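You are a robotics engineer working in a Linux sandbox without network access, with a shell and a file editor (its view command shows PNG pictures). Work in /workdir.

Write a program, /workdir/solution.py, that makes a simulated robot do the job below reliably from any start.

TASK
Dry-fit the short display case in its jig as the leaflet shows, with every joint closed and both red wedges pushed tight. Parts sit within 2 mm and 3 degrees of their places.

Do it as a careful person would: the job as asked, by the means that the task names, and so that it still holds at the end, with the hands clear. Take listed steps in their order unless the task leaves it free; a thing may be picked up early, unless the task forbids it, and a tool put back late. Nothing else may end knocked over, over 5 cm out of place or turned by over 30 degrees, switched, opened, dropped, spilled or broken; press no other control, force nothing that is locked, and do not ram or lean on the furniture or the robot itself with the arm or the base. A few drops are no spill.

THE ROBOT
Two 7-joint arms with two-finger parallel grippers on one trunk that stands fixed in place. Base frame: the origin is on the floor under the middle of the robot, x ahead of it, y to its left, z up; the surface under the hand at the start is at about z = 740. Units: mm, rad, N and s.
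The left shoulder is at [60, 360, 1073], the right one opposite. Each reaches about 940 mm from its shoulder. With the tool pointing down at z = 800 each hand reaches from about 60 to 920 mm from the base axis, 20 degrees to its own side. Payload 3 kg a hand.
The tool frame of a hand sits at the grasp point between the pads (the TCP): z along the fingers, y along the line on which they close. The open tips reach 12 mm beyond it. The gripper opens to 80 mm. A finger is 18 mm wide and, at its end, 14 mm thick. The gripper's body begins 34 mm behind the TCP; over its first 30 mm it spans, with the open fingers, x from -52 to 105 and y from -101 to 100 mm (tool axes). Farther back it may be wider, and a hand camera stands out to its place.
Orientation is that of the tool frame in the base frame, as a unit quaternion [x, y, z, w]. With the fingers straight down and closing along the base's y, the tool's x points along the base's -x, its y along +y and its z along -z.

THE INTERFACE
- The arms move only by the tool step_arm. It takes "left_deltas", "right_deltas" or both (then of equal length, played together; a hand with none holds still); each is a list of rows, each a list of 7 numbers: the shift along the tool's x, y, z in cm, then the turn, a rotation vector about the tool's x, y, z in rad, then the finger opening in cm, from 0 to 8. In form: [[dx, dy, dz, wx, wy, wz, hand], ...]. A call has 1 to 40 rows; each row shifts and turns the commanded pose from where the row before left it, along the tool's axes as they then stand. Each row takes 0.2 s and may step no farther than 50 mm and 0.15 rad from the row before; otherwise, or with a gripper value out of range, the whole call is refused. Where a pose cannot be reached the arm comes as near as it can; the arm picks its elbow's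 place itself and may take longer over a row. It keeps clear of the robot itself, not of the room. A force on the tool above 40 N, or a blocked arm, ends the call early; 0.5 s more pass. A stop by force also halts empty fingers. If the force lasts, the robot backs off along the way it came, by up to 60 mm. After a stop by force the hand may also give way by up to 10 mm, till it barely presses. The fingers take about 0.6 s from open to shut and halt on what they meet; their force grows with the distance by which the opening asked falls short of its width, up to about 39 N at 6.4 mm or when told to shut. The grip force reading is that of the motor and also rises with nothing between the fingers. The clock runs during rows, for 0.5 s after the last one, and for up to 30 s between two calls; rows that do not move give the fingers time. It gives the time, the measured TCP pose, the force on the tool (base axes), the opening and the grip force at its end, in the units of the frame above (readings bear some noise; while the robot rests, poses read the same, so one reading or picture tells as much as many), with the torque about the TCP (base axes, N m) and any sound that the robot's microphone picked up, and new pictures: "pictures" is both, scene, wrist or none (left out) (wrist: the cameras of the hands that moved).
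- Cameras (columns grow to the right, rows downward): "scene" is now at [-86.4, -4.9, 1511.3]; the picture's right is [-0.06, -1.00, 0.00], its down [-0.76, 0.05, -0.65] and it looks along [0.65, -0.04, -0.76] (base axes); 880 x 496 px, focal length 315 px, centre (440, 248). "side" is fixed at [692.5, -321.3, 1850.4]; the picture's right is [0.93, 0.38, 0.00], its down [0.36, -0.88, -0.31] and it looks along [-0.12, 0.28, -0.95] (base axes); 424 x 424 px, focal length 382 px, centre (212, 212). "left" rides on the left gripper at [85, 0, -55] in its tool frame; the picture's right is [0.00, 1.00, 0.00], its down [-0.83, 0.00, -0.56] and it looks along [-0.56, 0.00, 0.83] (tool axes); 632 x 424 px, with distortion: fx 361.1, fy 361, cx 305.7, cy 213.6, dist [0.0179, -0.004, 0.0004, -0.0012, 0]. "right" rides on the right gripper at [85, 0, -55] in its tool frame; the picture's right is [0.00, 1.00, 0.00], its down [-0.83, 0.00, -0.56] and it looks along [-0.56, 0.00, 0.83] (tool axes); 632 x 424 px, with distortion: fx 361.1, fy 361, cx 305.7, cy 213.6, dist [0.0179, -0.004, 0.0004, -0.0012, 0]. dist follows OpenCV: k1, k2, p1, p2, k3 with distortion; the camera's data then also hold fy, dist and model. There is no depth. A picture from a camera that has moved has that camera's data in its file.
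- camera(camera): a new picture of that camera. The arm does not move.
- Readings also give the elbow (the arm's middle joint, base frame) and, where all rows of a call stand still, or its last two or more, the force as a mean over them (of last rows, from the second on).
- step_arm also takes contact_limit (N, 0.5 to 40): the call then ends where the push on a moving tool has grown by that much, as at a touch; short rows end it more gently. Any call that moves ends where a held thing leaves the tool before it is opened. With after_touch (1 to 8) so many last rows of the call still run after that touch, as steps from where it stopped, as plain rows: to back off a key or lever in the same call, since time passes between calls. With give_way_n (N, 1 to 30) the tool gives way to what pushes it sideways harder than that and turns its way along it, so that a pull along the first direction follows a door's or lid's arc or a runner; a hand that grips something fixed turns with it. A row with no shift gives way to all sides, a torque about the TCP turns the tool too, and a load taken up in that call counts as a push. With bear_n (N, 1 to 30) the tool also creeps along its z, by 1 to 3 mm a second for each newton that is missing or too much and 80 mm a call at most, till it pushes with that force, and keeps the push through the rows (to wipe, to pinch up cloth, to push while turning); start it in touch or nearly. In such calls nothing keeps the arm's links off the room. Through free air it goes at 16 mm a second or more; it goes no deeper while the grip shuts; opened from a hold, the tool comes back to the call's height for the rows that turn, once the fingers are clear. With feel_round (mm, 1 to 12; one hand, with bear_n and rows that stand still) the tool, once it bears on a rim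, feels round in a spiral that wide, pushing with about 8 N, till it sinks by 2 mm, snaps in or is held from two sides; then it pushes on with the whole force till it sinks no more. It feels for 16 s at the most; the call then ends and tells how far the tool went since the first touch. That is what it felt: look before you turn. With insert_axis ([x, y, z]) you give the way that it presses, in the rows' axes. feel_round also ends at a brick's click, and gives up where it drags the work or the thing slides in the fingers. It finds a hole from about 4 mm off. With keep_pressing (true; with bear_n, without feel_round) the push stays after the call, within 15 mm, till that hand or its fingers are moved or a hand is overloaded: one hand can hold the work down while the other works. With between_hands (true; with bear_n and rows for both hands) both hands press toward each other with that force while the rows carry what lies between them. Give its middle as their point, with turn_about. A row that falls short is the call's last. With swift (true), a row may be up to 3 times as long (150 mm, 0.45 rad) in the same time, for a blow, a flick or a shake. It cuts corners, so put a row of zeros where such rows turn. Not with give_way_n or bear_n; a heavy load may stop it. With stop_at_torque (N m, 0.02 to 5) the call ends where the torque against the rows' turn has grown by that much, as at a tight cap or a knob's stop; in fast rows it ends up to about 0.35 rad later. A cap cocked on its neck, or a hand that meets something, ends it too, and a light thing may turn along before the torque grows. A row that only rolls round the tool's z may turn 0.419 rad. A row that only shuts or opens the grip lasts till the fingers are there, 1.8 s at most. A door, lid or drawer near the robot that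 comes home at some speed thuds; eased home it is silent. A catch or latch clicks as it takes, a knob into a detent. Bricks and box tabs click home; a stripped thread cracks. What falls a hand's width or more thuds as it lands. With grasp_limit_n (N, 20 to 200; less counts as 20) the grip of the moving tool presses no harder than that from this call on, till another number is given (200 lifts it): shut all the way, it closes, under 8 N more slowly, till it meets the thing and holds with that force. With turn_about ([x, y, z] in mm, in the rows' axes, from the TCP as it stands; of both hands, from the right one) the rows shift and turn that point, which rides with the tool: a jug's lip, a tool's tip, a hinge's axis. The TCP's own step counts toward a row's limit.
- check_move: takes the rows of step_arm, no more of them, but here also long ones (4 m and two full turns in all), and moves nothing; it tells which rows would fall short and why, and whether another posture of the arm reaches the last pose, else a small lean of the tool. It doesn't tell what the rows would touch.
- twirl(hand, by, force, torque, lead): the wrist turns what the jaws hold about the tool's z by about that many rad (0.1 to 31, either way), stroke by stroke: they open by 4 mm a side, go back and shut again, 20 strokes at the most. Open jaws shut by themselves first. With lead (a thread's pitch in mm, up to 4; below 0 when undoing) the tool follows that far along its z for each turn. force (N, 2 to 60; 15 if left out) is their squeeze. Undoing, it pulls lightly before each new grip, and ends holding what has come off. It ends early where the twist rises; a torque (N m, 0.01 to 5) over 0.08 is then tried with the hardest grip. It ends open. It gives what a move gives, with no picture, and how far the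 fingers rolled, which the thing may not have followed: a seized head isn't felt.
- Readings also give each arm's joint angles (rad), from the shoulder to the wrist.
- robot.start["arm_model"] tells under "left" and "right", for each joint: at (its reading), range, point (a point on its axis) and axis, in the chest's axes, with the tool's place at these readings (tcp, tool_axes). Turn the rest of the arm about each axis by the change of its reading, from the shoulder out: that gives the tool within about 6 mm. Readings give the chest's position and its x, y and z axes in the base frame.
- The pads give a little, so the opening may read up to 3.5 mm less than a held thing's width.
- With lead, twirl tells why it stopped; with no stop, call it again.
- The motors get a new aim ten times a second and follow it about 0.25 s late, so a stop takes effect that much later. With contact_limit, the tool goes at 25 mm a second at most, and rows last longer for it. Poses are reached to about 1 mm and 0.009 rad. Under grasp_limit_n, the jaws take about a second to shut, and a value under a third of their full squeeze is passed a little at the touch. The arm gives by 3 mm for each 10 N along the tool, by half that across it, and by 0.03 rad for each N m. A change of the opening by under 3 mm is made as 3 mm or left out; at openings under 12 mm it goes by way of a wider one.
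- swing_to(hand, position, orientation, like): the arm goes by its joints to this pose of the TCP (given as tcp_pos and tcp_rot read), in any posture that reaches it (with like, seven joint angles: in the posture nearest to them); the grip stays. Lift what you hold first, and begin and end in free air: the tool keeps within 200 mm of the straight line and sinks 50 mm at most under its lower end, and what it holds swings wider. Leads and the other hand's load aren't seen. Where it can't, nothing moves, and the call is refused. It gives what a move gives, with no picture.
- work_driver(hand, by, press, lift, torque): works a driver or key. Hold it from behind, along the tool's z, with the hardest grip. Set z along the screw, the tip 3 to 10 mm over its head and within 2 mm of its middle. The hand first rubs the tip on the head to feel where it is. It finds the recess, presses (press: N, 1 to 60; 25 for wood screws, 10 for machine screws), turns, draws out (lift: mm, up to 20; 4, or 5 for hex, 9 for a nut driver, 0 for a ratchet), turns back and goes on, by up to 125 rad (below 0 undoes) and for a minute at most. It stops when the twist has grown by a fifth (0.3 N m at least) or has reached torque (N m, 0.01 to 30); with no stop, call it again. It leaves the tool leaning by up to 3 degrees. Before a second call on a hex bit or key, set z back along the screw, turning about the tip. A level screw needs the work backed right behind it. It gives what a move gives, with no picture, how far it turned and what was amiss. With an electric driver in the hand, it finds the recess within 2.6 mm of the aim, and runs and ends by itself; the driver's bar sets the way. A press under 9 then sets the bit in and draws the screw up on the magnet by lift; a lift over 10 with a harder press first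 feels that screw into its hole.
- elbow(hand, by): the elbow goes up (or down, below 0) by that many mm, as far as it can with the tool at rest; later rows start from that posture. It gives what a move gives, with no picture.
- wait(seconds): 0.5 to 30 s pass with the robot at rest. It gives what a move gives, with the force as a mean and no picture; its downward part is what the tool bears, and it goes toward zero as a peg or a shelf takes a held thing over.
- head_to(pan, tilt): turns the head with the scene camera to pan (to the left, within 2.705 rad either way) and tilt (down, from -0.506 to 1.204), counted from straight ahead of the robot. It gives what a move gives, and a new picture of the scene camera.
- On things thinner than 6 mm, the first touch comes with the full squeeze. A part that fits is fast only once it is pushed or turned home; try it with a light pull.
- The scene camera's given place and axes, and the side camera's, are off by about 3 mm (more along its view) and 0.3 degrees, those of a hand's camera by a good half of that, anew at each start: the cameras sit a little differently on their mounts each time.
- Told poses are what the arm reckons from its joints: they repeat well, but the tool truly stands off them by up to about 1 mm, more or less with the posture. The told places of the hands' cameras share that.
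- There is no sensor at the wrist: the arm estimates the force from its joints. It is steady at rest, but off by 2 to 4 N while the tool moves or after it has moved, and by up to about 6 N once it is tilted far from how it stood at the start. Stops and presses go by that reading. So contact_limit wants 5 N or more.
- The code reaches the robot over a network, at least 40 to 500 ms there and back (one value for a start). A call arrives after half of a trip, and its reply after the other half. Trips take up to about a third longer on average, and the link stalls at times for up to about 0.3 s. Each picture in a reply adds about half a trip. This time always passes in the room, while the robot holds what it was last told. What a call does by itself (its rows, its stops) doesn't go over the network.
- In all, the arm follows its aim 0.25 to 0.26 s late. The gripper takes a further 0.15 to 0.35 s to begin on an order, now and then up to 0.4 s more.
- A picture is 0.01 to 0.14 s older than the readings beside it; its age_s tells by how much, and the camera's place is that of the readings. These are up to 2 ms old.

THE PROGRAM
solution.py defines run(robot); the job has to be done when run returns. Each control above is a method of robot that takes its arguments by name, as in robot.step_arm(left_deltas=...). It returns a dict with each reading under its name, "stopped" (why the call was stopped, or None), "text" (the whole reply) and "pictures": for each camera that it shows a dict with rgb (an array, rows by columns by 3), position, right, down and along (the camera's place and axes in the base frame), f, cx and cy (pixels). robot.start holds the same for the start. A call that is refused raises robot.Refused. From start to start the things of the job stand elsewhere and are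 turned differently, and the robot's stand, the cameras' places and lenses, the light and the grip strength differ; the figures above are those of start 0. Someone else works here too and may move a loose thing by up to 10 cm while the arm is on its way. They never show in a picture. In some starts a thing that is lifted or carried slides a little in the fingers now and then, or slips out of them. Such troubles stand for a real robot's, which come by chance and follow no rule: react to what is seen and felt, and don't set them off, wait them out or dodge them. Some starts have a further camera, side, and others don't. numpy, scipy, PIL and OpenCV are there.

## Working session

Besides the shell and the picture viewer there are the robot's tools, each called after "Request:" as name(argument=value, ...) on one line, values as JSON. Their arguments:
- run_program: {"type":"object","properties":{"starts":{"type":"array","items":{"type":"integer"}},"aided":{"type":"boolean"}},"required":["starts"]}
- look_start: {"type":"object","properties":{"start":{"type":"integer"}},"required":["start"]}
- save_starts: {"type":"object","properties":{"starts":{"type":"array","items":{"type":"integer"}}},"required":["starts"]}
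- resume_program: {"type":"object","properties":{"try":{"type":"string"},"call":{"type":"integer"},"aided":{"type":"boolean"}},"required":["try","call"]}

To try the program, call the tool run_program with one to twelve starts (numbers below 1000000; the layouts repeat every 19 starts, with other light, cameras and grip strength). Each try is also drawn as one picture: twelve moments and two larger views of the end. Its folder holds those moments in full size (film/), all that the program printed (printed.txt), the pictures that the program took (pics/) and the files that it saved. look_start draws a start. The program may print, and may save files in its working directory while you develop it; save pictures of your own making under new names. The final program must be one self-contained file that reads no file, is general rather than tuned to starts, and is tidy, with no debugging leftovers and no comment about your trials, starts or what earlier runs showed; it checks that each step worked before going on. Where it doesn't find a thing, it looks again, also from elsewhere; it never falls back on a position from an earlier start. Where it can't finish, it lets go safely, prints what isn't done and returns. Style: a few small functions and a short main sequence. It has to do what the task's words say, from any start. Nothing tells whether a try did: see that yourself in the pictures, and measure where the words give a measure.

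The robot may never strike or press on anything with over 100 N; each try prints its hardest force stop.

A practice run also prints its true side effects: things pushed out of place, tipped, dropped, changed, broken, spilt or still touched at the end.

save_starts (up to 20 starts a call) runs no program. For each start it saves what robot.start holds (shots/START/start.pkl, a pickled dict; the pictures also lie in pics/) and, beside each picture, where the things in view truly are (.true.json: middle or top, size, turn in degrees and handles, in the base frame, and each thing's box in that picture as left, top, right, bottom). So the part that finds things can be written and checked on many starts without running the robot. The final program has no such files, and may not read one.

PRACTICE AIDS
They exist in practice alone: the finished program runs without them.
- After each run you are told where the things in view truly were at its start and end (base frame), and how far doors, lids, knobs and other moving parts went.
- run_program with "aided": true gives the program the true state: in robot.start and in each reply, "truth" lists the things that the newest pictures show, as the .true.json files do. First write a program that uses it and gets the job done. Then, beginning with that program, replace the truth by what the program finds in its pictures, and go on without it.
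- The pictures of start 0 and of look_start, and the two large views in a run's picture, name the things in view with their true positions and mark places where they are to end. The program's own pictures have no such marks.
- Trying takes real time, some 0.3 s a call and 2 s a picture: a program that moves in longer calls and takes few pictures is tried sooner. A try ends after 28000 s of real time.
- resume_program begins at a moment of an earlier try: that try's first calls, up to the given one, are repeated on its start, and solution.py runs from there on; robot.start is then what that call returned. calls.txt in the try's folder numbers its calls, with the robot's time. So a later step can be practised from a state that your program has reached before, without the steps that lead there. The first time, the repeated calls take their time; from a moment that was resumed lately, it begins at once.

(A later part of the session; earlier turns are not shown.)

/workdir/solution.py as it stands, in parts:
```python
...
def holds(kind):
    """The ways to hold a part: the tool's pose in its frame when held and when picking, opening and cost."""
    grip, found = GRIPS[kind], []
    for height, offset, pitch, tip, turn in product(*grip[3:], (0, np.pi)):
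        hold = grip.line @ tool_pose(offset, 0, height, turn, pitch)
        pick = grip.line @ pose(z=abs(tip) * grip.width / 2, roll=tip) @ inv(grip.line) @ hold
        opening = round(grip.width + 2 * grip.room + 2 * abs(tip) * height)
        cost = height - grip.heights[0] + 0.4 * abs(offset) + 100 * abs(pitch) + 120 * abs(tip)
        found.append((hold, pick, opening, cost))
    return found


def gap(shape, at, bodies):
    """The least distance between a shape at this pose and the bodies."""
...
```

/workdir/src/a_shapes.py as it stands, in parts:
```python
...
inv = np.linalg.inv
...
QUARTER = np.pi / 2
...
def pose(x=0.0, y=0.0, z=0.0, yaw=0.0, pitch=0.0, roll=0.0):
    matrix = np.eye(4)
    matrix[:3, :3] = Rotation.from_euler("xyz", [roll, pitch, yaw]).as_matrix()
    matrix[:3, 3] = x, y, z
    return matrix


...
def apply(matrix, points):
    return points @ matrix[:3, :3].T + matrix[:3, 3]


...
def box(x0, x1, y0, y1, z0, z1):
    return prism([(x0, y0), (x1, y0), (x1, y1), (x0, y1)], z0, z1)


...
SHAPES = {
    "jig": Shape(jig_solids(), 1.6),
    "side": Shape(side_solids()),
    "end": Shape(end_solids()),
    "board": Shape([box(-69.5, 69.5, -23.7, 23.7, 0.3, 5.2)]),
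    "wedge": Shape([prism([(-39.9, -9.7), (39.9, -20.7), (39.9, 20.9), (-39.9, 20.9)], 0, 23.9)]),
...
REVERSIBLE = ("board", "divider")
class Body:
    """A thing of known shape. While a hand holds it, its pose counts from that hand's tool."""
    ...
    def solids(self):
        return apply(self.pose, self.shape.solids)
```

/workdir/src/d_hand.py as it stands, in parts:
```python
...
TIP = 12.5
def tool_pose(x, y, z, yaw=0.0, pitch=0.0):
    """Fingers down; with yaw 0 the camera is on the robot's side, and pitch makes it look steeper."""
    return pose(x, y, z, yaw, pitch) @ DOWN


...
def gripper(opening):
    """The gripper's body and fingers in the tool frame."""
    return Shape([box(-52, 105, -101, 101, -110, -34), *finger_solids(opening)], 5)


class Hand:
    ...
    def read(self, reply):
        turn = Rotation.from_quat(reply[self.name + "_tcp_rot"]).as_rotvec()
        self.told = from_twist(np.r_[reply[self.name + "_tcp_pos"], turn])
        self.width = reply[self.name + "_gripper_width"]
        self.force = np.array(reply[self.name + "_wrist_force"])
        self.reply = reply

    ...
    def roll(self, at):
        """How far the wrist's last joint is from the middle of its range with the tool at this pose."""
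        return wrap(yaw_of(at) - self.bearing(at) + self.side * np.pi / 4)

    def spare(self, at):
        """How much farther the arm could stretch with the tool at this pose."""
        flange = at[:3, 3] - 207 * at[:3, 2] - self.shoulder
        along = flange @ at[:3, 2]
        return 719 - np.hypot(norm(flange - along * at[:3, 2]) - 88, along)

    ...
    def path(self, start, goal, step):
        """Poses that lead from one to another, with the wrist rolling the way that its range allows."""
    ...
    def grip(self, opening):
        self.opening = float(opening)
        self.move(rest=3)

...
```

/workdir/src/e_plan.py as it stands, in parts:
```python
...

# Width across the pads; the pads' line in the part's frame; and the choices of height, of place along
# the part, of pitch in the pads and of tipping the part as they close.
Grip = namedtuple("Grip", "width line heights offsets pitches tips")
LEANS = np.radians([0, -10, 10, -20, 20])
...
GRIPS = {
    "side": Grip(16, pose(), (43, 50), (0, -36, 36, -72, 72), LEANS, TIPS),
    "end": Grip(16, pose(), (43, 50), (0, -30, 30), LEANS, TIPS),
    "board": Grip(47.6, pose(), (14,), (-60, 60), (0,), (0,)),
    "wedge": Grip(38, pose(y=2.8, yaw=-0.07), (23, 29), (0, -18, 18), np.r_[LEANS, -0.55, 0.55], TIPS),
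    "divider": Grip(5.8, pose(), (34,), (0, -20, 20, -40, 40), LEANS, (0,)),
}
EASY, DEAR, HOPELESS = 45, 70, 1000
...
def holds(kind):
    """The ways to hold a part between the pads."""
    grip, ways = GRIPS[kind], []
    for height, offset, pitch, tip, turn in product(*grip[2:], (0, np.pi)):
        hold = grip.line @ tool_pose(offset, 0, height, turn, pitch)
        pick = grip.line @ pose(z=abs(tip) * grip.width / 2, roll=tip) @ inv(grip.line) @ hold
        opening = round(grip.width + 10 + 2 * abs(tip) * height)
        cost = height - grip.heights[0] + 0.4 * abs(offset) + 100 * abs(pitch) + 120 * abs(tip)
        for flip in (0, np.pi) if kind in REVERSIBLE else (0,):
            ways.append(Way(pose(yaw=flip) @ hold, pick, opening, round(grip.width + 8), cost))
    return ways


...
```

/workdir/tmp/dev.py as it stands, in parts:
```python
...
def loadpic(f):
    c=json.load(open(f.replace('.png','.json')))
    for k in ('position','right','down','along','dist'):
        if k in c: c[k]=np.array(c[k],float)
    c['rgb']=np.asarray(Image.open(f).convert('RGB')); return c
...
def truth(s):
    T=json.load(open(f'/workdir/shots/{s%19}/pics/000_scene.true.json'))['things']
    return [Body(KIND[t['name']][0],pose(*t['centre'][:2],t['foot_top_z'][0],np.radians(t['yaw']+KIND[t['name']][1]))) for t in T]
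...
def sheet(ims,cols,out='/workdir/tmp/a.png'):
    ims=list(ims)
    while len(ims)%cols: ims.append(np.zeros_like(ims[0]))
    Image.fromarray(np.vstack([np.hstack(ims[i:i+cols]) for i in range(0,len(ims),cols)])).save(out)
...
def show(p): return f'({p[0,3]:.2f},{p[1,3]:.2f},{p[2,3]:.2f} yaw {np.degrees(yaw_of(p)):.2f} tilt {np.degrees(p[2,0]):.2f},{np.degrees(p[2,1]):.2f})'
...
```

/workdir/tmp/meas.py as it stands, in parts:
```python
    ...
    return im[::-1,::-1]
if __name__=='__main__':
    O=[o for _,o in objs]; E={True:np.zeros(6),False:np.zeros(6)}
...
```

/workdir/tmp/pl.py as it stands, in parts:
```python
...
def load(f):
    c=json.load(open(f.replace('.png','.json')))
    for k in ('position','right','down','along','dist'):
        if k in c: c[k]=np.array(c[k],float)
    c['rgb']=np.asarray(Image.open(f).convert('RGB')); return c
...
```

```bash
cd /workdir && cat tmp/t4.py; cat tmp/dev.py; ls runs
```

```text
exec(open('/workdir/tmp/dev.py').read())
class R: pass
Q=QUARTER
def d(g):
    h=inv(GRIPS[g.part.kind].line)@g.way.hold; tip=np.degrees(norm(to_twist(inv(g.way.hold)@g.way.pick)[3:])); tip=min(tip,180-tip)
    return f'{g.part.kind[0]}{g.hand.name[0].upper()}{g.cost:.0f}'+(f'(x{h[0,3]:.0f} z{h[2,3]:.0f} p{np.degrees(np.arcsin(np.hypot(h[0,2],h[1,2]))):.0f} t{tip:.0f})' if g.part.kind!='board' and (abs(h[0,3])>1 or abs(h[2,2])<.999 or tip>1) else '')
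for s in map(int,sys.argv[1:]):
    r=R(); r.start=pickle.load(open(f'/workdir/shots/{s}/start.pkl','rb')); hands=[Hand(r,'left'),Hand(r,'right')]
    W=[Body(k,p) for k,p in pickle.load(open(f'tmp/world{s}.pkl','rb'))]; J=W[0].pose
    W+=[Body(b.kind+' rack',b.pose) for b in W if b.kind in REVERSIBLE]
    area=cv2.convexHull(np.float32(np.vstack([b.solids().reshape(-1,3)[:,:2] for b in W if b.kind!='leaflet'])))
    steps=[('side',[pose(69.5,-3,0,-Q)]),('end',[pose(-27,150.5)])]+[('board',[pose(-34 if k==0 else -23,120-48*k-1.5,6)]) for k in range(6)]+[('end',[pose(-27,-153.8,0,2*Q)]),('side',[pose(-97,0,0,Q)]),('wedge',[pose(-136,12,0,-Q)]),('wedge',[pose(-136,-172,0,-Q)])]+[('divider',[pose(0,y,11.5)]) for y in HOUSINGS[::-1]]
    out=[]; t=time.time(); nw=0
    def do(g):
        out.append('MOVE['+d(g)+(' drag' if len(g.goals)>1 else '')+' by %.0f,%.0f,%.0f]'%(*(g.goals[-1]-g.part.pose)[:2,3],np.degrees(wrap(yaw_of(g.goals[-1])-yaw_of(g.part.pose))))); g.part.pose=g.goals[-1]
    later=[Body('side',J@pose(72,0,0,-Q),True),Body('end',J@pose(0,152),True),Body('end',J@pose(0,-152),True)]
    S=[b for b in W if b.kind=='side']; near=[J@steps[9][1][0]]; far=[J@steps[0][1][0]]
    def worth(a,b):
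        rest=[o for o in W if o is not a and o.kind not in('end','board')]+later
        return price(plan(hands,[a],holds('side'),far,W,DEAR))+price(plan(hands,[b],holds('side'),near,rest,DEAR)) , price(plan(hands,[b],holds('side'),[],rest))
    c=[worth(*S),worth(*S[::-1])]
    first=S[np.argmin([x[0] if x[0]<HOPELESS else HOPELESS+x[1] for x in c])]
    for k,(kind,goals) in enumerate(steps):
        goals=[J@g for g in goals]; parts=[b for b in W if b.kind==kind and not b.fitted] if k else [first]
        for _ in range(3):
            g=plan(hands,parts,holds(kind),goals,W)
            if price(g)<DEAR: break
            m=rearrangement(hands,parts,goals,W+later,area)
            if price(m)>=price(g): break
            do(m)
        if g is None: out.append(f'{kind} NONE'); p=parts[0]
        else: p=g.part; out.append(d(g))
        p.pose=goals[-1]; p.fitted=True
        if kind=='board': p.pose=J@pose(1,(inv(J)@p.pose)[1,3]+1.5,6)
        if kind=='end': p.pose=J@pose(27)@inv(J)@p.pose
        if k==9: p.pose=J@pose(-72,0,0,Q)
        if kind=='wedge': p.pose=J@pose(-100.9,(115,-85)[nw],0,-Q); nw+=1
    print(s,' '.join(out),round(time.time()-t),flush=True)
import sys,json,glob,pickle,time,numpy as np,cv2
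from PIL import Image
np.set_printoptions(precision=2,suppress=True,linewidth=170)
import os
for f in ('a_shapes','b_vision','c_find','d_hand','e_plan'):
    if os.path.exists(f'/workdir/src/{f}.py'): exec(compile(open(f'/workdir/src/{f}.py').read(),f,'exec'))
def loadpic(f):
    c=json.load(open(f.replace('.png','.json')))
    for k in ('position','right','down','along','dist'):
        if k in c: c[k]=np.array(c[k],float)
    c['rgb']=np.asarray(Image.open(f).convert('RGB')); return c
KIND={'grooved cherry side':('side',0),'cherry end piece':('end',-90),'red wedge':('wedge',0),'walnut back board':('board',90),'short maple divider':('divider',90)}
def truth(s):
    T=json.load(open(f'/workdir/shots/{s%19}/pics/000_scene.true.json'))['things']
    return [Body(KIND[t['name']][0],pose(*t['centre'][:2],t['foot_top_z'][0],np.radians(t['yaw']+KIND[t['name']][1]))) for t in T]
OFF={'left':np.array([.1,.6,-.65]),'right':np.array([0,1.05,.6])}
def oldview(f,m,opening):
    c=loadpic(f); n=m.told.copy(); n[:3,3]=85,0,-55
    return View(c,m,opening,(camera_pose(c)@inv(n))[:3,3]-OFF['left' if 'left' in f else 'right'])
def loadviews(run,s,n=9):
    d=pickle.load(open(f'/workdir/shots/{s}/start.pkl','rb')); out={}
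    for h in('left','right'):
        T=from_twist(np.r_[d[h+'_tcp_pos'],Rotation.from_quat(d[h+'_tcp_rot']).as_rotvec()])
        m=Mount(inv(T)@camera_pose(d['pictures'][h]))
        out[h]=[oldview(f,m,80.1) for f in sorted(glob.glob(f'{run}/pics/*_{h}.png'))[1:1+n]]
    return out
def draw(view,bodies,sc=2,gamma=.75):
    im=cv2.resize(((view.image.clip(0,255)/255)**gamma*255).astype('uint8'),None,fx=sc,fy=sc,interpolation=cv2.INTER_CUBIC)
    for b in bodies:
        seen=view.visible(b,bodies)
        for p in view.project(apply(view.placed(b),b.shape.points[seen])): cv2.circle(im,tuple(int(v) for v in ((p+.5)*sc-.5).round()),1 if sc>=2 else 0,(0,255,255),-1)
    return im[::-1,::-1]
def sheet(ims,cols,out='/workdir/tmp/a.png'):
    ims=list(ims)
    while len(ims)%cols: ims.append(np.zeros_like(ims[0]))
    Image.fromarray(np.vstack([np.hstack(ims[i:i+cols]) for i in range(0,len(ims),cols)])).save(out)
STARTS=[1,2,3,5,6,7,9,12,14,15,16,17]
def survey_views(s,n=6):
    V=loadviews(f'/workdir/runs/006_start{s}',s,n)
    for h in V: V[h][0].mount.grey=np.median(np.concatenate([v.image[v.free][::7] for v in V[h][:6]]),0)
    return V
def show(p): return f'({p[0,3]:.2f},{p[1,3]:.2f},{p[2,3]:.2f} yaw {np.degrees(yaw_of(p)):.2f} tilt {np.degrees(p[2,0]):.2f},{np.degrees(p[2,1]):.2f})'
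def state(run,k):
    S=pickle.load(open(f'/workdir/runs/{run}/state{k}.pkl','rb')); M={}
    for n,h in zip(('left','right'),S['hands']):
        M[n]=Mount(h['mt']); M[n].pose=h['mp']; M[n].grey=h['grey']
    B=[Body('jig',S['jig']),Body('leaflet',S['leaflet'])]
    for kind,at,f in S['parts']: B.append(Body(kind,at)); B[-1].fitted=f
    return M,B
def pics(run): return sorted(f for f in glob.glob(f'/workdir/runs/{run}/pics/*.png') if 'left' in f or 'right' in f)
def viewof(f,M,opening=80): return oldview(f,M['left' if 'left' in f else 'right'],opening)
def tw(m): return '[' + ' '.join(f'{v:.2f}' for v in to_twist(m) * [1, 1, 1, 57.3, 57.3, 57.3]) + ']'
def log(*a): print(*a)

def looks(run):
    L=pickle.load(open(f'/workdir/runs/{run}/looks.pkl','rb')); P=pics(run)[-len(L):]
    return {l['call']:(l,p) for l,p in zip(L,P)}
def seen(run,call):
    l,p=looks(run)[call]; m=Mount(l['mount'][0]); m.pose,m.grey=l['mount'][1:]
    v=View(loadpic(p),m,l['opening'],l['place']); v.pose=l['pose']; B=[]
    for kind,at,f,h in l['bodies']:
        b=Body(kind,at); b.fitted=f; b.hand=h; B.append(b)
    return v,B
002_start0
003_start0
004_start0
005_start0
006_start1
006_start12
006_start14
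006_start15
006_start16
006_start17
006_start2
006_start3
006_start5
006_start6
006_start7
006_start9
007_start0
008_start0
009_start0
010_start0
011_start0
012_start0
013_start0
014_start0
014_start19
015_start0
016_start0
017_start0
018_start0
```

```bash
cd /workdir && python -c "
import json
T=json.load(open('shots/2/pics/000_scene.true.json'))
print(T.keys()); print(T['things'][0]); print([t['name'] for t in T['things']])
"; ls shots; cat tmp/t2.py; cat tmp/pl.py | head -30
```

```text
dict_keys(['time_s', 'things'])
{'name': 'grooved cherry side', 'centre': [792.0, 79.0, 766.0], 'size': [320.0, 16.0, 52.0], 'yaw': -89.0, 'tilt': 0, 'foot_top_z': [740.0, 792.0], 'box': [366, 201, 476, 219]}
['grooved cherry side', 'grooved cherry side', 'cherry end piece', 'red wedge', 'cherry end piece', 'red wedge', 'walnut back board', 'walnut back board', 'walnut back board', 'walnut back board', 'walnut back board', 'walnut back board', 'short maple divider', 'short maple divider', 'short maple divider', 'short maple divider']
0
1
10
11
12
13
14
15
16
17
18
2
3
4
5
6
7
8
9
exec(open('/workdir/tmp/dev.py').read())
ims=[]
for s in map(int,sys.argv[1:]):
    V=survey_views(s,9); views=V['left']+V['right']; t=time.time(); T=truth(s)
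    known=find(views,'jig',1,[]); print(s,'jig',show(known[0].pose),round(known[0].score,2),round(time.time()-t,1))
    calibrate(views,known[0]); print('   cal',show(known[0].pose),[to_twist(inv(V[h][0].mount.told)@V[h][0].mount.pose)*[1,1,1,1e3,1e3,1e3] for h in V],np.std([to_twist(inv(v.told)@v.pose)*[1,1,1,1e3,1e3,1e3] for v in views],0),round(time.time()-t,1))
    known.append(find_leaflet(views,known[0])); print('   leaflet',show(known[1].pose),round(time.time()-t,1))
    for kind in ('side','end','wedge','board','divider'):
        f=find(views,kind,LOOKS[kind].count,known); known+=f; res=[]
        for b in f:
            o=min((o for o in T if o.kind==kind),key=lambda o:norm(o.pose[:2,3]-b.pose[:2,3])); d=norm(o.pose[:2,3]-b.pose[:2,3])
            a=np.degrees(wrap(yaw_of(o.pose)-yaw_of(b.pose)))
            if kind in('board','divider'): a=(a+90)%180-90
            res.append(f'{d:.0f}/{a:.0f}[{b.score:.2f}]{b.margin if kind in ("side","end","wedge") else ""}')
        print('   ',kind,len(f),*res,round(time.time()-t,1))
    pickle.dump([(b.kind,b.pose) for b in known],open(f'tmp/world{s}.pkl','wb'))
    Image.fromarray(np.hstack([draw(V['left'][5],known,1)])).save(f'tmp/w{s}.png')
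import json,numpy as np,cv2
from PIL import Image
def load(f):
    c=json.load(open(f.replace('.png','.json')))
    for k in ('position','right','down','along','dist'):
        if k in c: c[k]=np.array(c[k],float)
    c['rgb']=np.asarray(Image.open(f).convert('RGB')); return c
def ray(c,u,v):
    K=np.array([[c['f'],0,c['cx']],[0,c.get('fy',c['f']),c['cy']],[0,0,1]])
    x,y=cv2.undistortPoints(np.array([[[u,v]]],float),K,c.get('dist',np.zeros(5)))[0,0]
    return c['along']+x*c['right']+y*c['down']
def onz(c,u,v,z,ax=2):
    r=ray(c,u,v); return c['position']+r*(z-c['position'][ax])/r[ax]
```

```bash
cd /workdir && cat > tmp/plan_draw.py <<'EOF'
exec(open('/workdir/tmp/dev.py').read())
def topdown(W,title='',sc=0.55,extra=()):
    im=np.full((int(750*sc),int(1350*sc),3),255,np.uint8)
    P=lambda p:np.c_[(720-p[:,1])*sc,(1050-p[:,0])*sc].astype(np.int32)
    col={'jig':(160,160,160),'side':(220,120,60),'end':(200,90,90),'board':(90,60,40),'wedge':(255,0,0),'divider':(200,180,60),'leaflet':(100,100,255)}
    for b in W:
        for s in b.solids():
            cv2.polylines(im,[cv2.convexHull(P(s))],True,col.get(b.kind,(0,200,0)),1)
        if b.kind in('side','end','wedge'):
            q=P(apply(b.pose,np.array([[0,0,0],[0,-25,0.],[30,0,0]]))); cv2.line(im,tuple(q[0]),tuple(q[1]),(0,0,255),1); cv2.line(im,tuple(q[0]),tuple(q[2]),(0,160,0),1)
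    for y in(360,-360):
        c=P(np.array([[60,y]]))[0]; cv2.circle(im,tuple(c),int(800*sc),(220,220,220),1)
    for s in extra: cv2.polylines(im,[cv2.convexHull(P(s))],True,(0,0,0),1)
    cv2.putText(im,title,(5,20),0,.7,(0,0,0),2); return im
if __name__=='__main__':
    ims=[]
    for s in map(int,sys.argv[1:]):
        f=f'tmp/world{s}.pkl'
        W=[Body(k,p) for k,p in pickle.load(open(f,'rb'))] if os.path.exists(f) else truth(s)
        ims.append(topdown(W,str(s)))
    sheet(ims,2)
EOF
OMP_NUM_THREADS=1 python tmp/plan_draw.py 1 2 7 17 0 4
```

```text
(no output)
```

View /workdir/tmp/a.png

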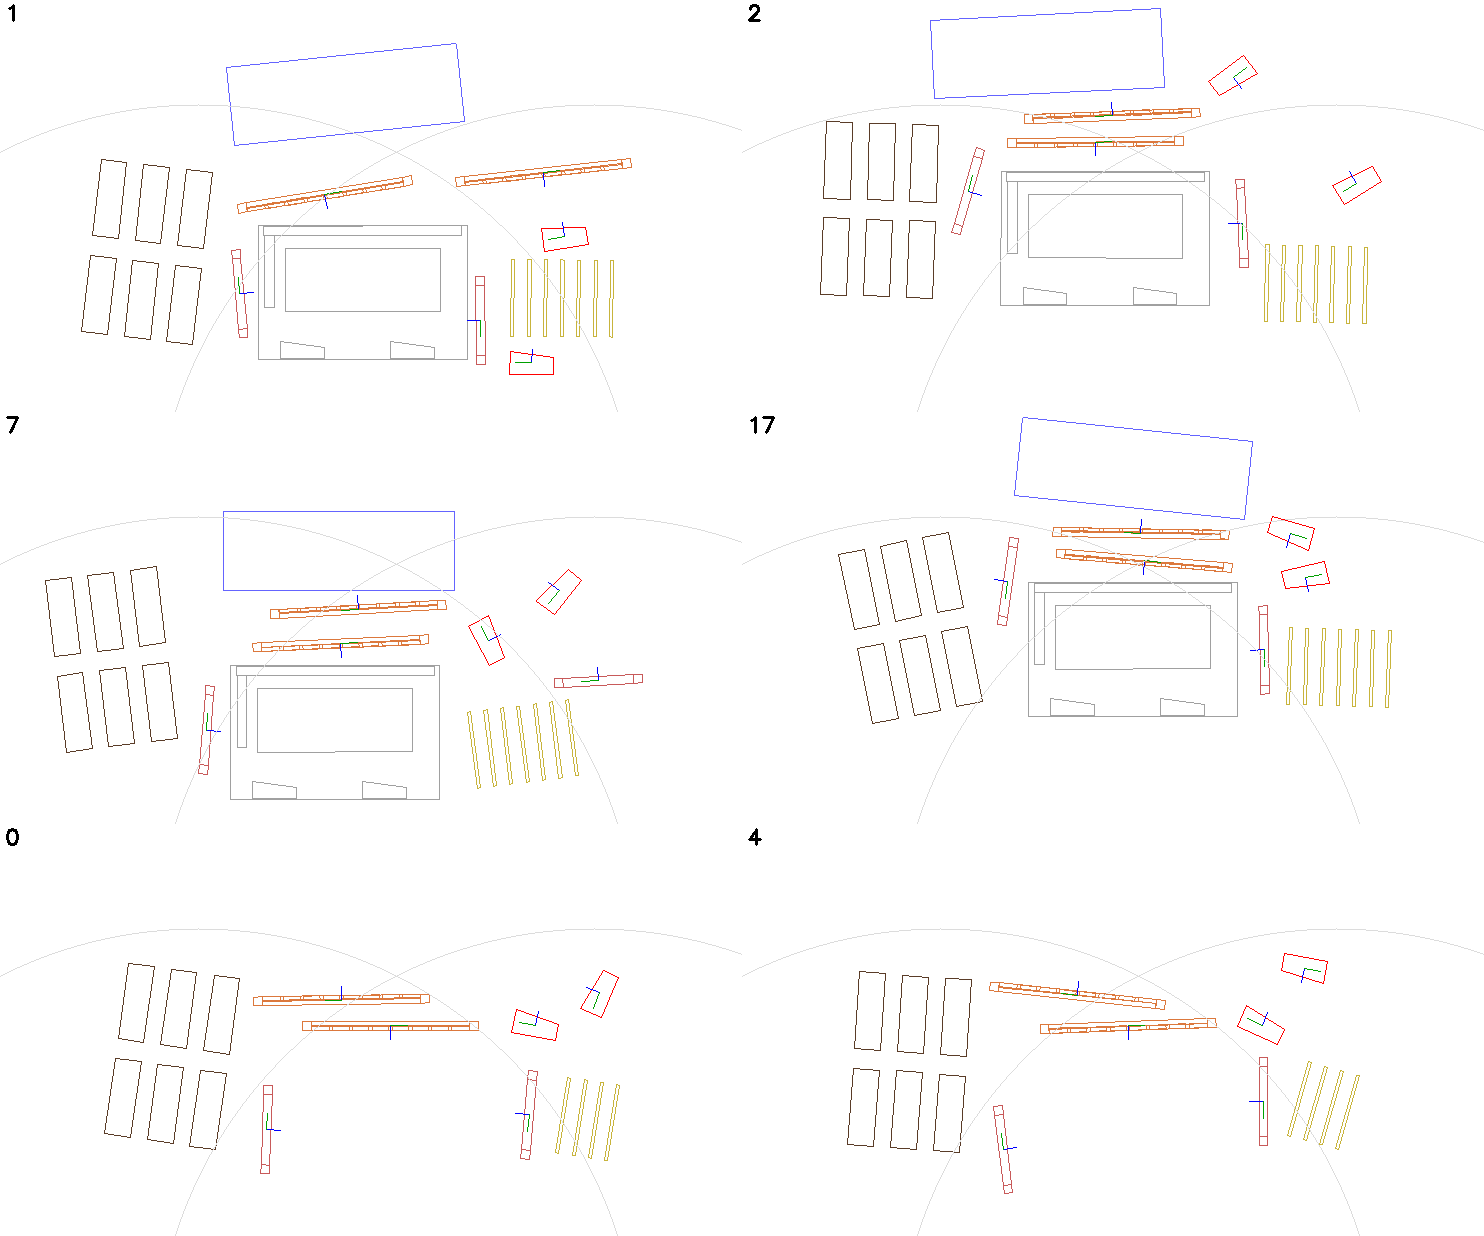

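```bash
cd /workdir && cat > tmp/t8.py <<'EOF'
exec(open('/workdir/tmp/dev.py').read())
class R: pass
Q=QUARTER
def world(s):
    r=R(); r.start=pickle.load(open(f'/workdir/shots/{s}/start.pkl','rb')); hands=[Hand(r,'left'),Hand(r,'right')]
    W=[Body(k,p) for k,p in pickle.load(open(f'tmp/world{s}.pkl','rb'))]; J=W[0].pose
    W+=[Body(b.kind+' rack',b.pose) for b in W if b.kind in REVERSIBLE]
    return hands,W,J
for s in (7,2,17):
    hands,W,J=world(s)
    S=sorted([b for b in W if b.kind=='side'],key=lambda b:b.pose[0,3])
    print(s,'jig',show(J),'sides',[show(b.pose) for b in S],'leaflet',show(W[1].pose))
    b=S[1]; far=Body('side',J@pose(72,0,0,-Q)); ends=[Body('end',J@pose(0,152)),Body('end',J@pose(0,-152))]
    for h in (43,50):
      for tip in (0,6,9,12,15,17,22):
        t=np.radians(tip)*np.sign(b.pose[0,1])
        at=b.pose@pose(z=abs(t)*8,roll=t)@tool_pose(0,0,h,0,0)
        g=gripper(30)
        print('  ',h,tip,'leaflet %.1f far %.1f jig %.1f'%(gap(g,at,[W[1]],30),gap(g,at,[far]+ends,30),gap(g,at,[W[0]],30)),'spare',[round(x.spare(at)) for x in hands])
hands,W,J=world(1)
for d in [b for b in W if b.kind=='divider']:
    print(show(d.pose),[ [round(np.degrees(h.roll(d.pose@tool_pose(0,0,34,t)))) for t in (0,np.pi)] for h in hands],[round(h.spare(d.pose@tool_pose(0,0,34))) for h in hands],[round(gap(gripper(16),d.pose@tool_pose(0,0,34,t),[o for o in W if o is not d]),1) for t in (0,np.pi)])
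EOF
OMP_NUM_THREADS=1 python tmp/t8.py
```

```text
7 jig (489.63,110.47,752.06 yaw 0.01 tilt 0.00,0.01) sides ['(629.41,100.49,739.97 yaw -87.33 tilt -0.01,0.01)', '(691.05,68.52,740.42 yaw 93.02 tilt 0.02,-0.18)'] leaflet (725.64,104.53,740.00 yaw 0.01 tilt 0.00,0.01)
   43 0 leaflet -0.8 far 16.9 jig 30.0 spare [107, 40]
   43 6 leaflet -0.3 far 9.9 jig 25.1 spare [128, 61]
   43 9 leaflet -0.6 far 5.6 jig 19.2 spare [138, 70]
   43 12 leaflet -0.9 far 2.0 jig 13.9 spare [147, 79]
   43 15 leaflet 3.0 far -2.2 jig 8.8 spare [156, 88]
   43 17 leaflet 7.5 far -5.0 jig 5.5 spare [162, 94]
   43 22 leaflet 18.9 far -13.0 jig -3.0 spare [175, 106]
   50 0 leaflet -0.4 far 20.0 jig 30.0 spare [108, 41]
   50 6 leaflet -0.3 far 9.8 jig 30.0 spare [130, 62]
   50 9 leaflet -0.8 far 5.9 jig 26.1 spare [140, 72]
   50 12 leaflet 0.8 far 1.9 jig 20.4 spare [150, 82]
   50 15 leaflet 7.8 far -2.2 jig 14.9 spare [159, 91]
   50 17 leaflet 12.5 far -5.0 jig 11.3 spare [165, 97]
   50 22 leaflet 24.2 far -13.0 jig 2.8 spare [178, 110]
2 jig (638.80,59.08,752.07 yaw -0.05 tilt 0.01,0.00) sides ['(791.68,77.64,739.95 yaw -89.38 tilt -0.04,0.29)', '(839.44,47.00,740.04 yaw 92.20 tilt 0.01,-0.23)'] leaflet (880.89,160.87,740.03 yaw 2.95 tilt 0.01,0.00)
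   43 0 leaflet -6.5 far 17.0 jig 30.0 spare [-37, -76]
   43 6 leaflet -0.9 far 9.7 jig 24.8 spare [-14, -54]
   43 9 leaflet 4.8 far 5.4 jig 19.1 spare [-4, -43]
   43 12 leaflet 10.2 far 1.8 jig 13.5 spare [6, -33]
   43 15 leaflet 14.7 far -2.5 jig 8.4 spare [15, -24]
   43 17 leaflet 19.0 far -5.7 jig 5.1 spare [21, -18]
   43 22 leaflet 27.6 far -13.5 jig -2.7 spare [35, -4]
   50 0 leaflet -6.5 far 19.5 jig 30.0 spare [-36, -75]
   50 6 leaflet 2.2 far 9.3 jig 30.0 spare [-13, -52]
   50 9 leaflet 9.1 far 5.6 jig 26.0 spare [-2, -42]
   50 12 leaflet 15.3 far 1.7 jig 20.4 spare [8, -31]
   50 15 leaflet 20.4 far -2.5 jig 15.0 spare [18, -21]
   50 17 leaflet 22.7 far -5.7 jig 11.5 spare [24, -15]
   50 22 leaflet 30.0 far -13.5 jig 3.0 spare [39, -1]
17 jig (640.55,9.01,751.87 yaw 0.01 tilt 0.01,0.01) sides ['(779.70,-11.43,739.75 yaw -94.67 tilt 0.02,0.19)', '(829.78,-5.42,739.69 yaw 89.01 tilt 0.01,-0.28)'] leaflet (876.55,15.06,740.05 yaw -5.99 tilt 0.01,0.01)
   43 0 leaflet -0.7 far 12.3 jig 30.0 spare [-49, -44]
   43 6 leaflet -0.8 far 2.0 jig 26.2 spare [-27, -22]
   43 9 leaflet -0.8 far -3.2 jig 21.2 spare [-16, -12]
   43 12 leaflet 1.8 far -7.3 jig 15.6 spare [-6, -2]
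   43 15 leaflet 8.5 far -11.8 jig 10.0 spare [3, 7]
   43 17 leaflet 13.0 far -14.6 jig 7.3 spare [9, 13]
   43 22 leaflet 24.4 far -21.2 jig 1.4 spare [23, 27]
   50 0 leaflet -0.8 far 19.2 jig 30.0 spare [-48, -43]
   50 6 leaflet -0.8 far 8.5 jig 30.0 spare [-25, -21]
   50 9 leaflet -0.6 far 3.7 jig 28.1 spare [-14, -10]
   50 12 leaflet 6.3 far -1.9 jig 22.5 spare [-4, 0]
   50 15 leaflet 13.3 far -4.9 jig 16.7 spare [6, 10]
   50 17 leaflet 18.0 far -7.7 jig 12.8 spare [12, 16]
   50 22 leaflet 29.7 far -15.2 jig 7.5 spare [27, 30]
(506.70,-392.18,748.90 yaw -0.58 tilt -0.01,-0.06) [[104, -76], [-41, 139]] [-72, 350] [np.float64(2.0), np.float64(2.0)]
(507.19,-362.26,749.01 yaw -0.54 tilt -0.01,-0.06) [[103, -77], [-45, 135]] [-47, 350] [np.float64(2.0), np.float64(2.0)]
(507.47,-332.22,749.02 yaw -0.58 tilt -0.01,-0.05) [[102, -78], [-49, 131]] [-22, 349] [np.float64(2.1), np.float64(2.1)]
(507.79,-302.17,749.06 yaw -0.57 tilt -0.01,-0.00) [[100, -80], [-53, 127]] [3, 346] [np.float64(2.1), np.float64(2.1)]
(507.90,-272.02,748.84 yaw -0.61 tilt 0.02,0.08) [[99, -81], [-57, 123]] [27, 341] [np.float64(2.1), np.float64(2.1)]
(508.09,-242.08,749.03 yaw -0.59 tilt 0.02,0.06) [[98, -82], [-60, 120]] [51, 335] [np.float64(2.0), np.float64(2.0)]
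(508.45,-212.30,748.93 yaw -0.59 tilt 0.01,-0.04) [[96, -84], [-64, 116]] [75, 326] [np.float64(2.0), np.float64(2.0)]
```

```bash
cd /workdir && python -c "
from PIL import Image
import numpy as np
ims=[np.asarray(Image.open(f'shots/{s}/pics/000_scene.png').convert('RGB')) for s in (2,7,17,1)]
Image.fromarray(np.vstack([np.hstack(ims[:2]),np.hstack(ims[2:])])).save('tmp/a.png')"
```

```text
(no output)
```

View /workdir/tmp/a.png

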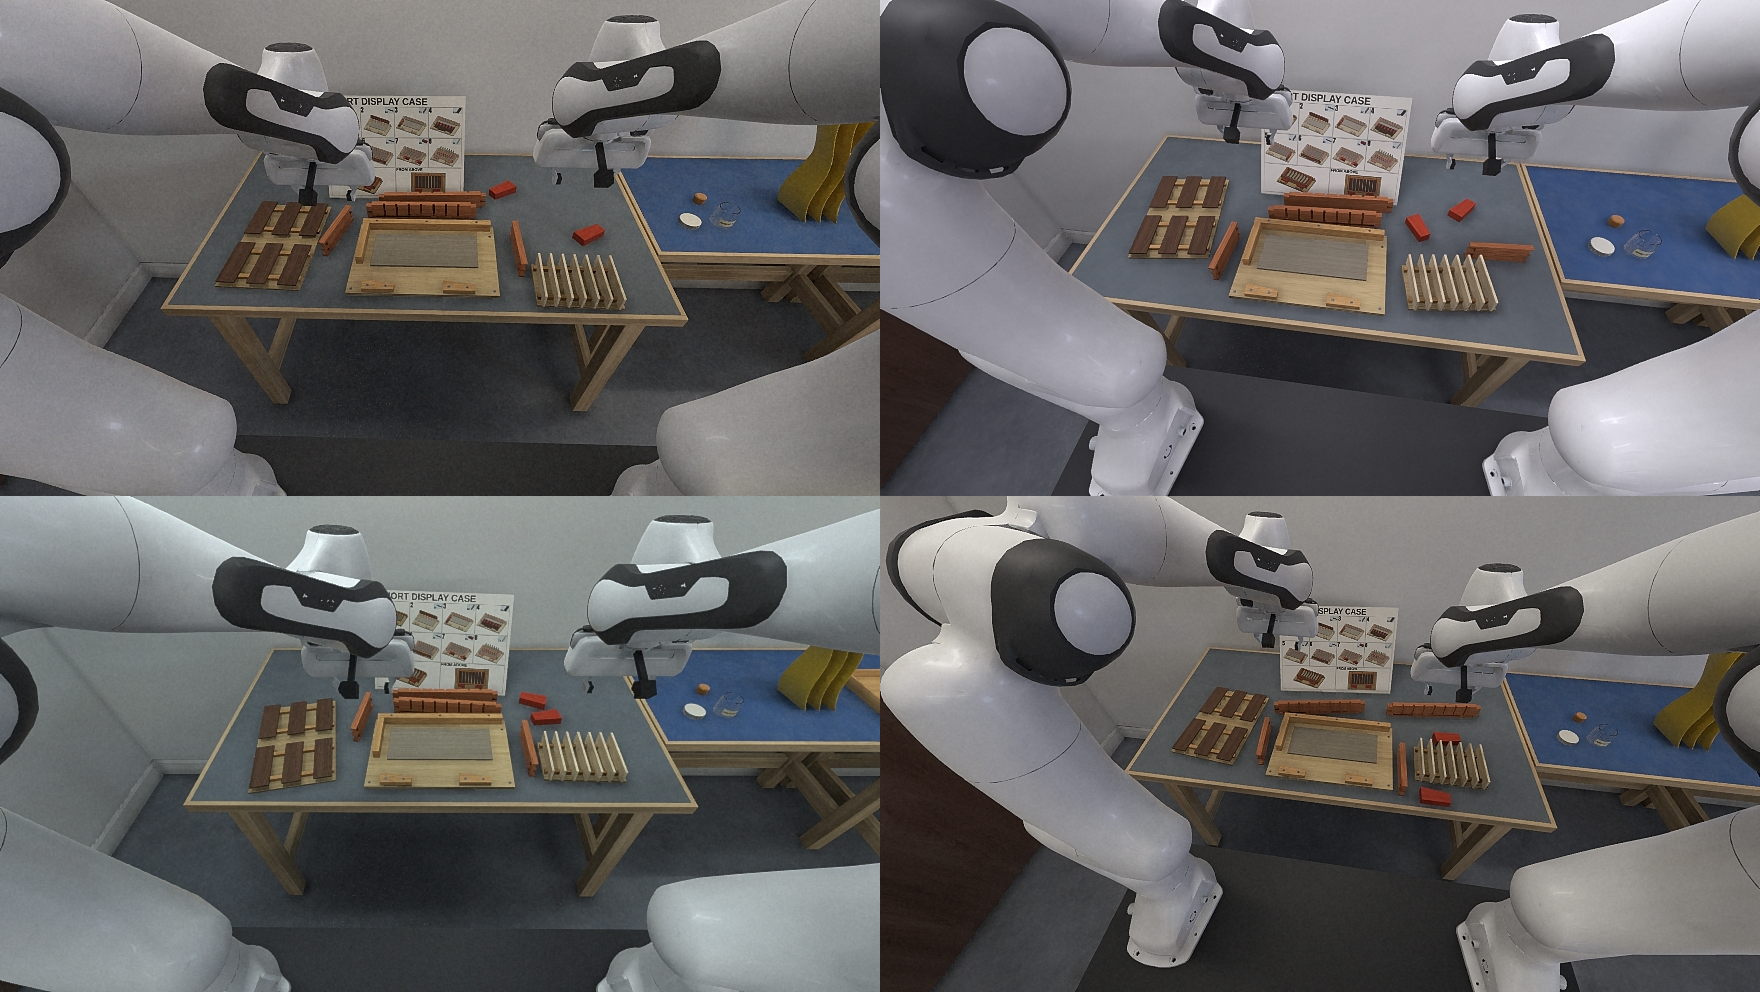

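```bash
cd /workdir && cat > tmp/t9.py <<'EOF'
exec(open('/workdir/tmp/dev.py').read())
ims=[]
for s in (1,2,7,17,3,14):
    J=pickle.load(open(f'tmp/world{s}.pkl','rb'))[0][1]
    c=loadpic(f'shots/{s}/pics/000_scene.png')
    x,y=np.mgrid[520:-300:-2,760:-760:-2]
    P=apply(J,np.dstack([x,y,0*x-12.]))-c['position']
    u=c['cx']+c['f']*(P@c['right'])/(P@c['along']); v=c['cy']+c['f']*(P@c['down'])/(P@c['along'])
    im=cv2.remap(c['rgb'],np.float32(u),np.float32(v),1)
    for xx in (-200,-145,400): cv2.line(im,(0,(520-xx)//2),(760,(520-xx)//2),(0,255,0),1)
    for yy in (-550,600): cv2.line(im,((760-yy)//2,0),((760-yy)//2,410),(0,255,0),1)
    ims.append(im)
sheet(ims,2)
EOF
OMP_NUM_THREADS=1 python tmp/t9.py
```

```text
(no output)
```

View /workdir/tmp/a.png

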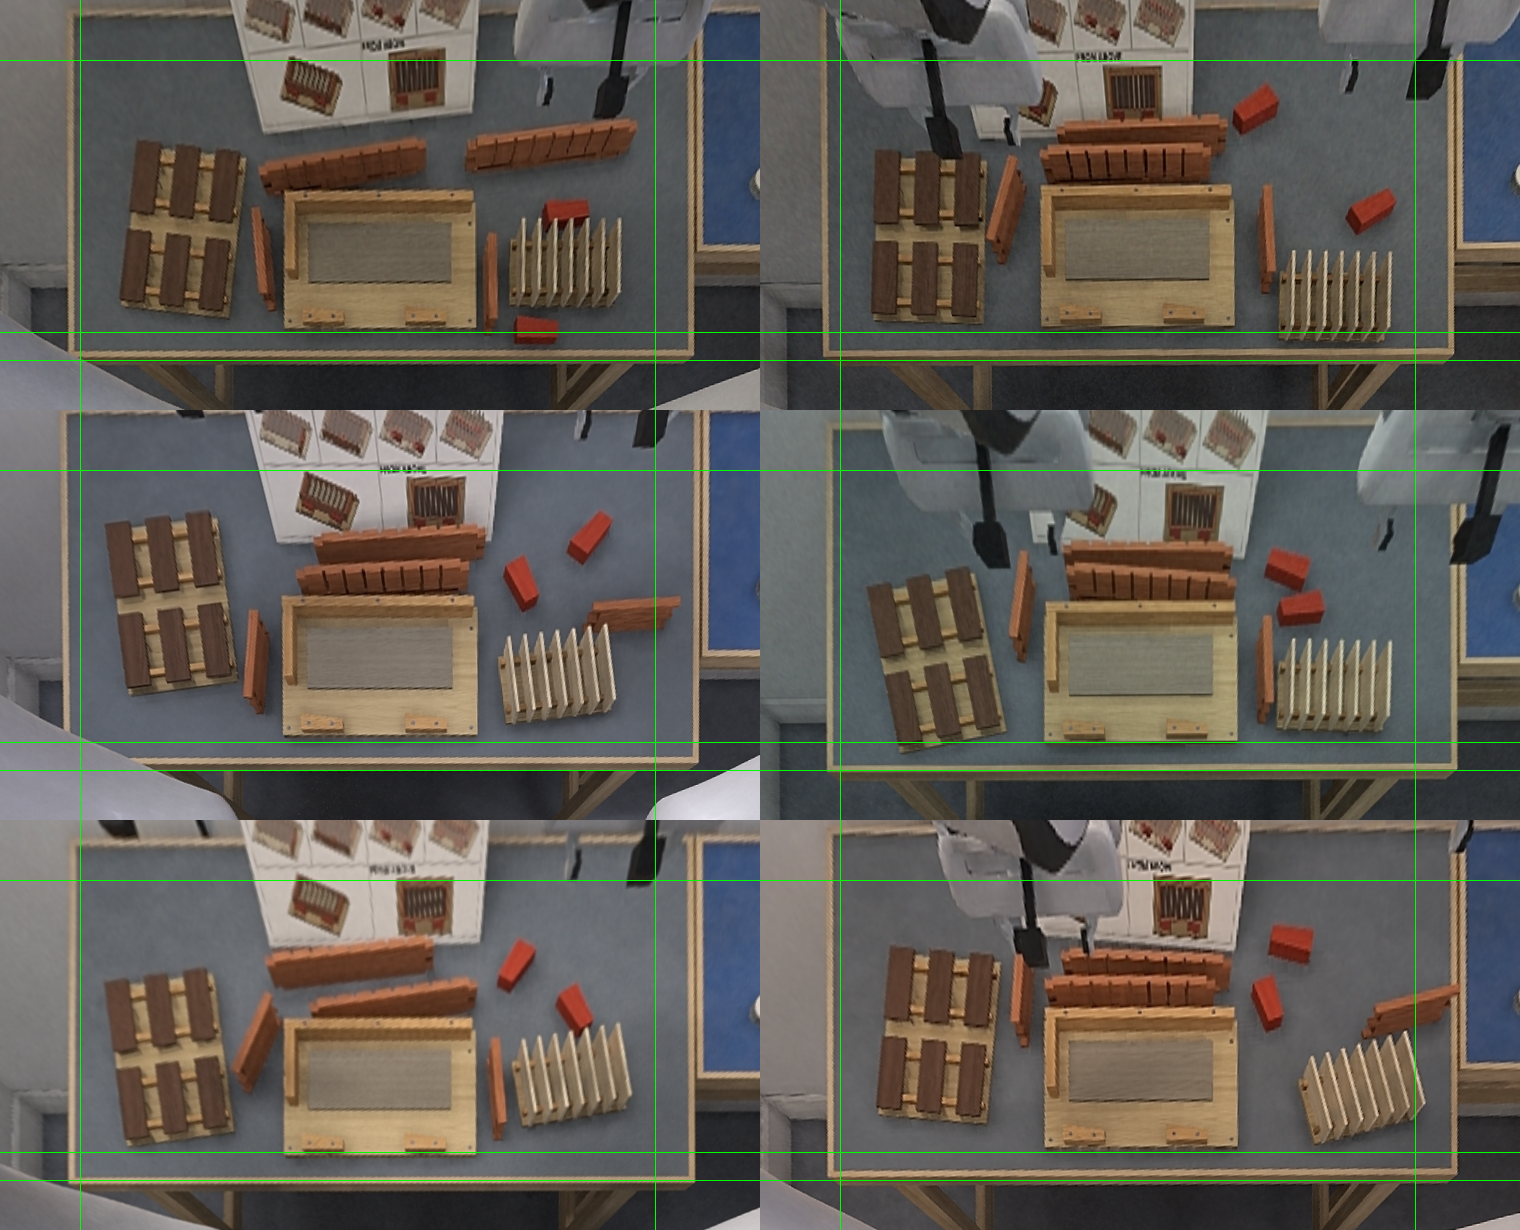

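```bash
cd /workdir && python - <<'EOF'
import re
s=open('src/e_plan.py').read()
old=s[s.index("        pick = grip.line @ pose(z=abs(tip)"):s.index("        cost = height - grip.heights[0]")]
new='''        depth = SHAPES[kind].high[2] - height + TIP
        middle = height - TIP + depth / 2
        rise = max(grip.width / 2 * abs(np.sin(tip)) - middle * (1 - np.cos(tip)), 0)
        pick = grip.line @ pose(z=middle + rise, roll=tip) @ pose(z=-middle) @ inv(grip.line) @ hold
        opening = round(grip.width / np.cos(tip) + depth * abs(np.tan(tip)) + grip.play)
'''
s=s.replace(old,new)
s=s.replace('"width line heights offsets pitches tips"','"width play line heights offsets pitches tips"')
s=s.replace('Grip(16, pose()','Grip(16, 10, pose()').replace('Grip(47.6, pose()','Grip(47.6, 10, pose()').replace('Grip(38, pose(','Grip(38, 10, pose(').replace('Grip(5.8, pose()','Grip(5.8, 8, pose()')
s=s.replace("product(*grip[2:], (0, np.pi))","product(*grip[3:], (0, np.pi))")
s=s.replace("# Width across the pads; the pads' line","# Width across the pads and the play to open with; the pads' line")
open('src/e_plan.py','w').write(s)
s=open('tmp/t4.py').read()
s=s.replace("area=cv2.convexHull(np.float32(np.vstack([b.solids().reshape(-1,3)[:,:2] for b in W if b.kind!='leaflet'])))","area=np.float32(apply(J,box(-175,420,-590,590,0,0))[:4,:2])")
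s=s.replace("far,W,DEAR))","far,W))").replace("near,rest,DEAR))","near,rest))")
s=s.replace("first=S[np.argmin([x[0] if x[0]<HOPELESS else HOPELESS+x[1] for x in c])]","first=S[np.argmin([x[0] if x[0]<HOPELESS else HOPELESS+x[1] for x in c])]; out.append(str(np.round(c).tolist()))")
open('tmp/t4.py','w').write(s)
EOF
export OMP_NUM_THREADS=1; (python tmp/t4.py 2 7 3 5 6 9 > tmp/o1.txt 2>&1 &) ; python tmp/t4.py 17 1 12 14 15 16 > tmp/o2.txt 2>&1; sleep 20; cat tmp/o1.txt tmp/o2.txt
```

```text
2 [[86.0, 61.0], [138.0, 13.0]] sL18(x0 z43 p0 t6) eL1 bL26 bL27 bL28 bL29 bL30 bL30 eR1 sL68(x36 z43 p0 t17) wR11 MOVE[wR144(x-18 z29 p20 t22) by -80,0,0] wR32(x-0 z23 p0 t6) dL4 dR4 dR4 dR4 dR4 dR4 dR4 3
7 [[1106.0, 0.0], [56.0, 43.0]] sL5 eL1 bL26 bL27 bL28 bL29 bL29 bL31 eR13 sL50(x0 z50 p0 t17) wR10 wR21 dL4 dL4 dL4 dL3 dL3 dL3 dR3 3
3 [[66.0, 0.0], [80.0, 20.0]] sL58(x36 z50 p0 t6) eL4 bL26 bL27 bL28 bL29 bL30 bL30 eL4 sL7 wR15 MOVE[wR2 by 17,10,0] wR34(x18 z23 p0 t0) dL4 dL4 dL4 dR4 dR4 dR4 dR4 4
5 [[1054.0, 0.0], [20.0, 7.0]] sL5 eL1 bL26 bL27 bL28 bL28 bL30 bL30 eR3 sL15 wR16 MOVE[wR25(x-0 z38 p14 t0) drag by -10,17,29] wR43(x-0 z29 p0 t6) dR4 dR4 dR4 dR4 dR4 dR4 dR4 3
6 [[1006.0, 25.0], [1032.0, 0.0]] sL32(x0 z43 p0 t12) eL4 bL26 bL27 bL28 bL28 bL29 bL38 eL17 MOVE[sL6 by 22,39,-29] sL18 wR19 wR46(x18 z29 p0 t6) dR4 dR4 dR4 dR4 dR4 dR4 dR4 6
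9 [[1057.0, 29.0], [73.0, 33.0]] sR32(x0 z43 p0 t12) eL4 bL26 bL27 bL28 bL29 bL30 bL30 eL60(x0 z43 p0 t17) sR40(x0 z43 p0 t12) wR8 wR8 dR4 dR4 dR4 dR4 dR4 dR4 dR4 1
17 [[1066.0, 27.0], [128.0, 89.0]] sR31(x0 z43 p0 t12) eR12 bL26 bL27 bL28 bL29 bL29 bL30 eL4 sL83(x72 z43 p0 t12) wR9 wR19(x18 z23 p0 t0) dR4 dR4 dR4 dR4 dR4 dR4 dR4 5
1 [[27.0, 0.0], [1008.0, 0.0]] sL6 eL1 bL26 bL27 bL28 bL28 bL30 bL30 eL1 sR21 wR58(x-18 z29 p0 t12) MOVE[wR0 drag by 0,-20,0] wR31(x-18 z23 p0 t0) dL4 dL4 dR4 dR4 dR4 dR4 dR3 5
12 [[70.0, 22.0], [42.0, 5.0]] sL30(x0 z43 p0 t6) eL1 bL26 bL27 bL28 bL28 bL29 bL30 eR29(x30 z43 p0 t6) sL12 wR8 wR30(x-18 z23 p0 t0) dL11(x20 z34 p0 t0) dL19(x-40 z34 p0 t0) dR11(x-20 z34 p0 t0) dR3 dR3 dR3 dR3 1
14 [[45.0, 11.0], [56.0, 0.0]] sL5 eL2 bL26 bL27 bL28 bL29 bL30 bL30 eR4 sL40(x-36 z43 p0 t0) wR30(x-0 z23 p0 t6) wR33(x-0 z23 p0 t6) dR5 dR4 dR4 dR4 dR4 dR4 dR4 1
15 [[1080.0, 0.0], [41.0, 26.0]] sL7 eL1 bL26 bL27 bL28 bL29 bL30 bL30 eL1 sR34(x0 z43 p0 t12) wR10 wR9 dL4 dL4 dR4 dR4 dR4 dR4 dR4 1
16 [[87.0, 0.0], [39.0, 25.0]] sL6 eL1 bL26 bL27 bL27 bL28 bL29 bL30 eL1 sL33(x0 z43 p0 t12) wR9 wL12 dL4 dL4 dL4 dL4 dL4 dR4 dR4 2
```

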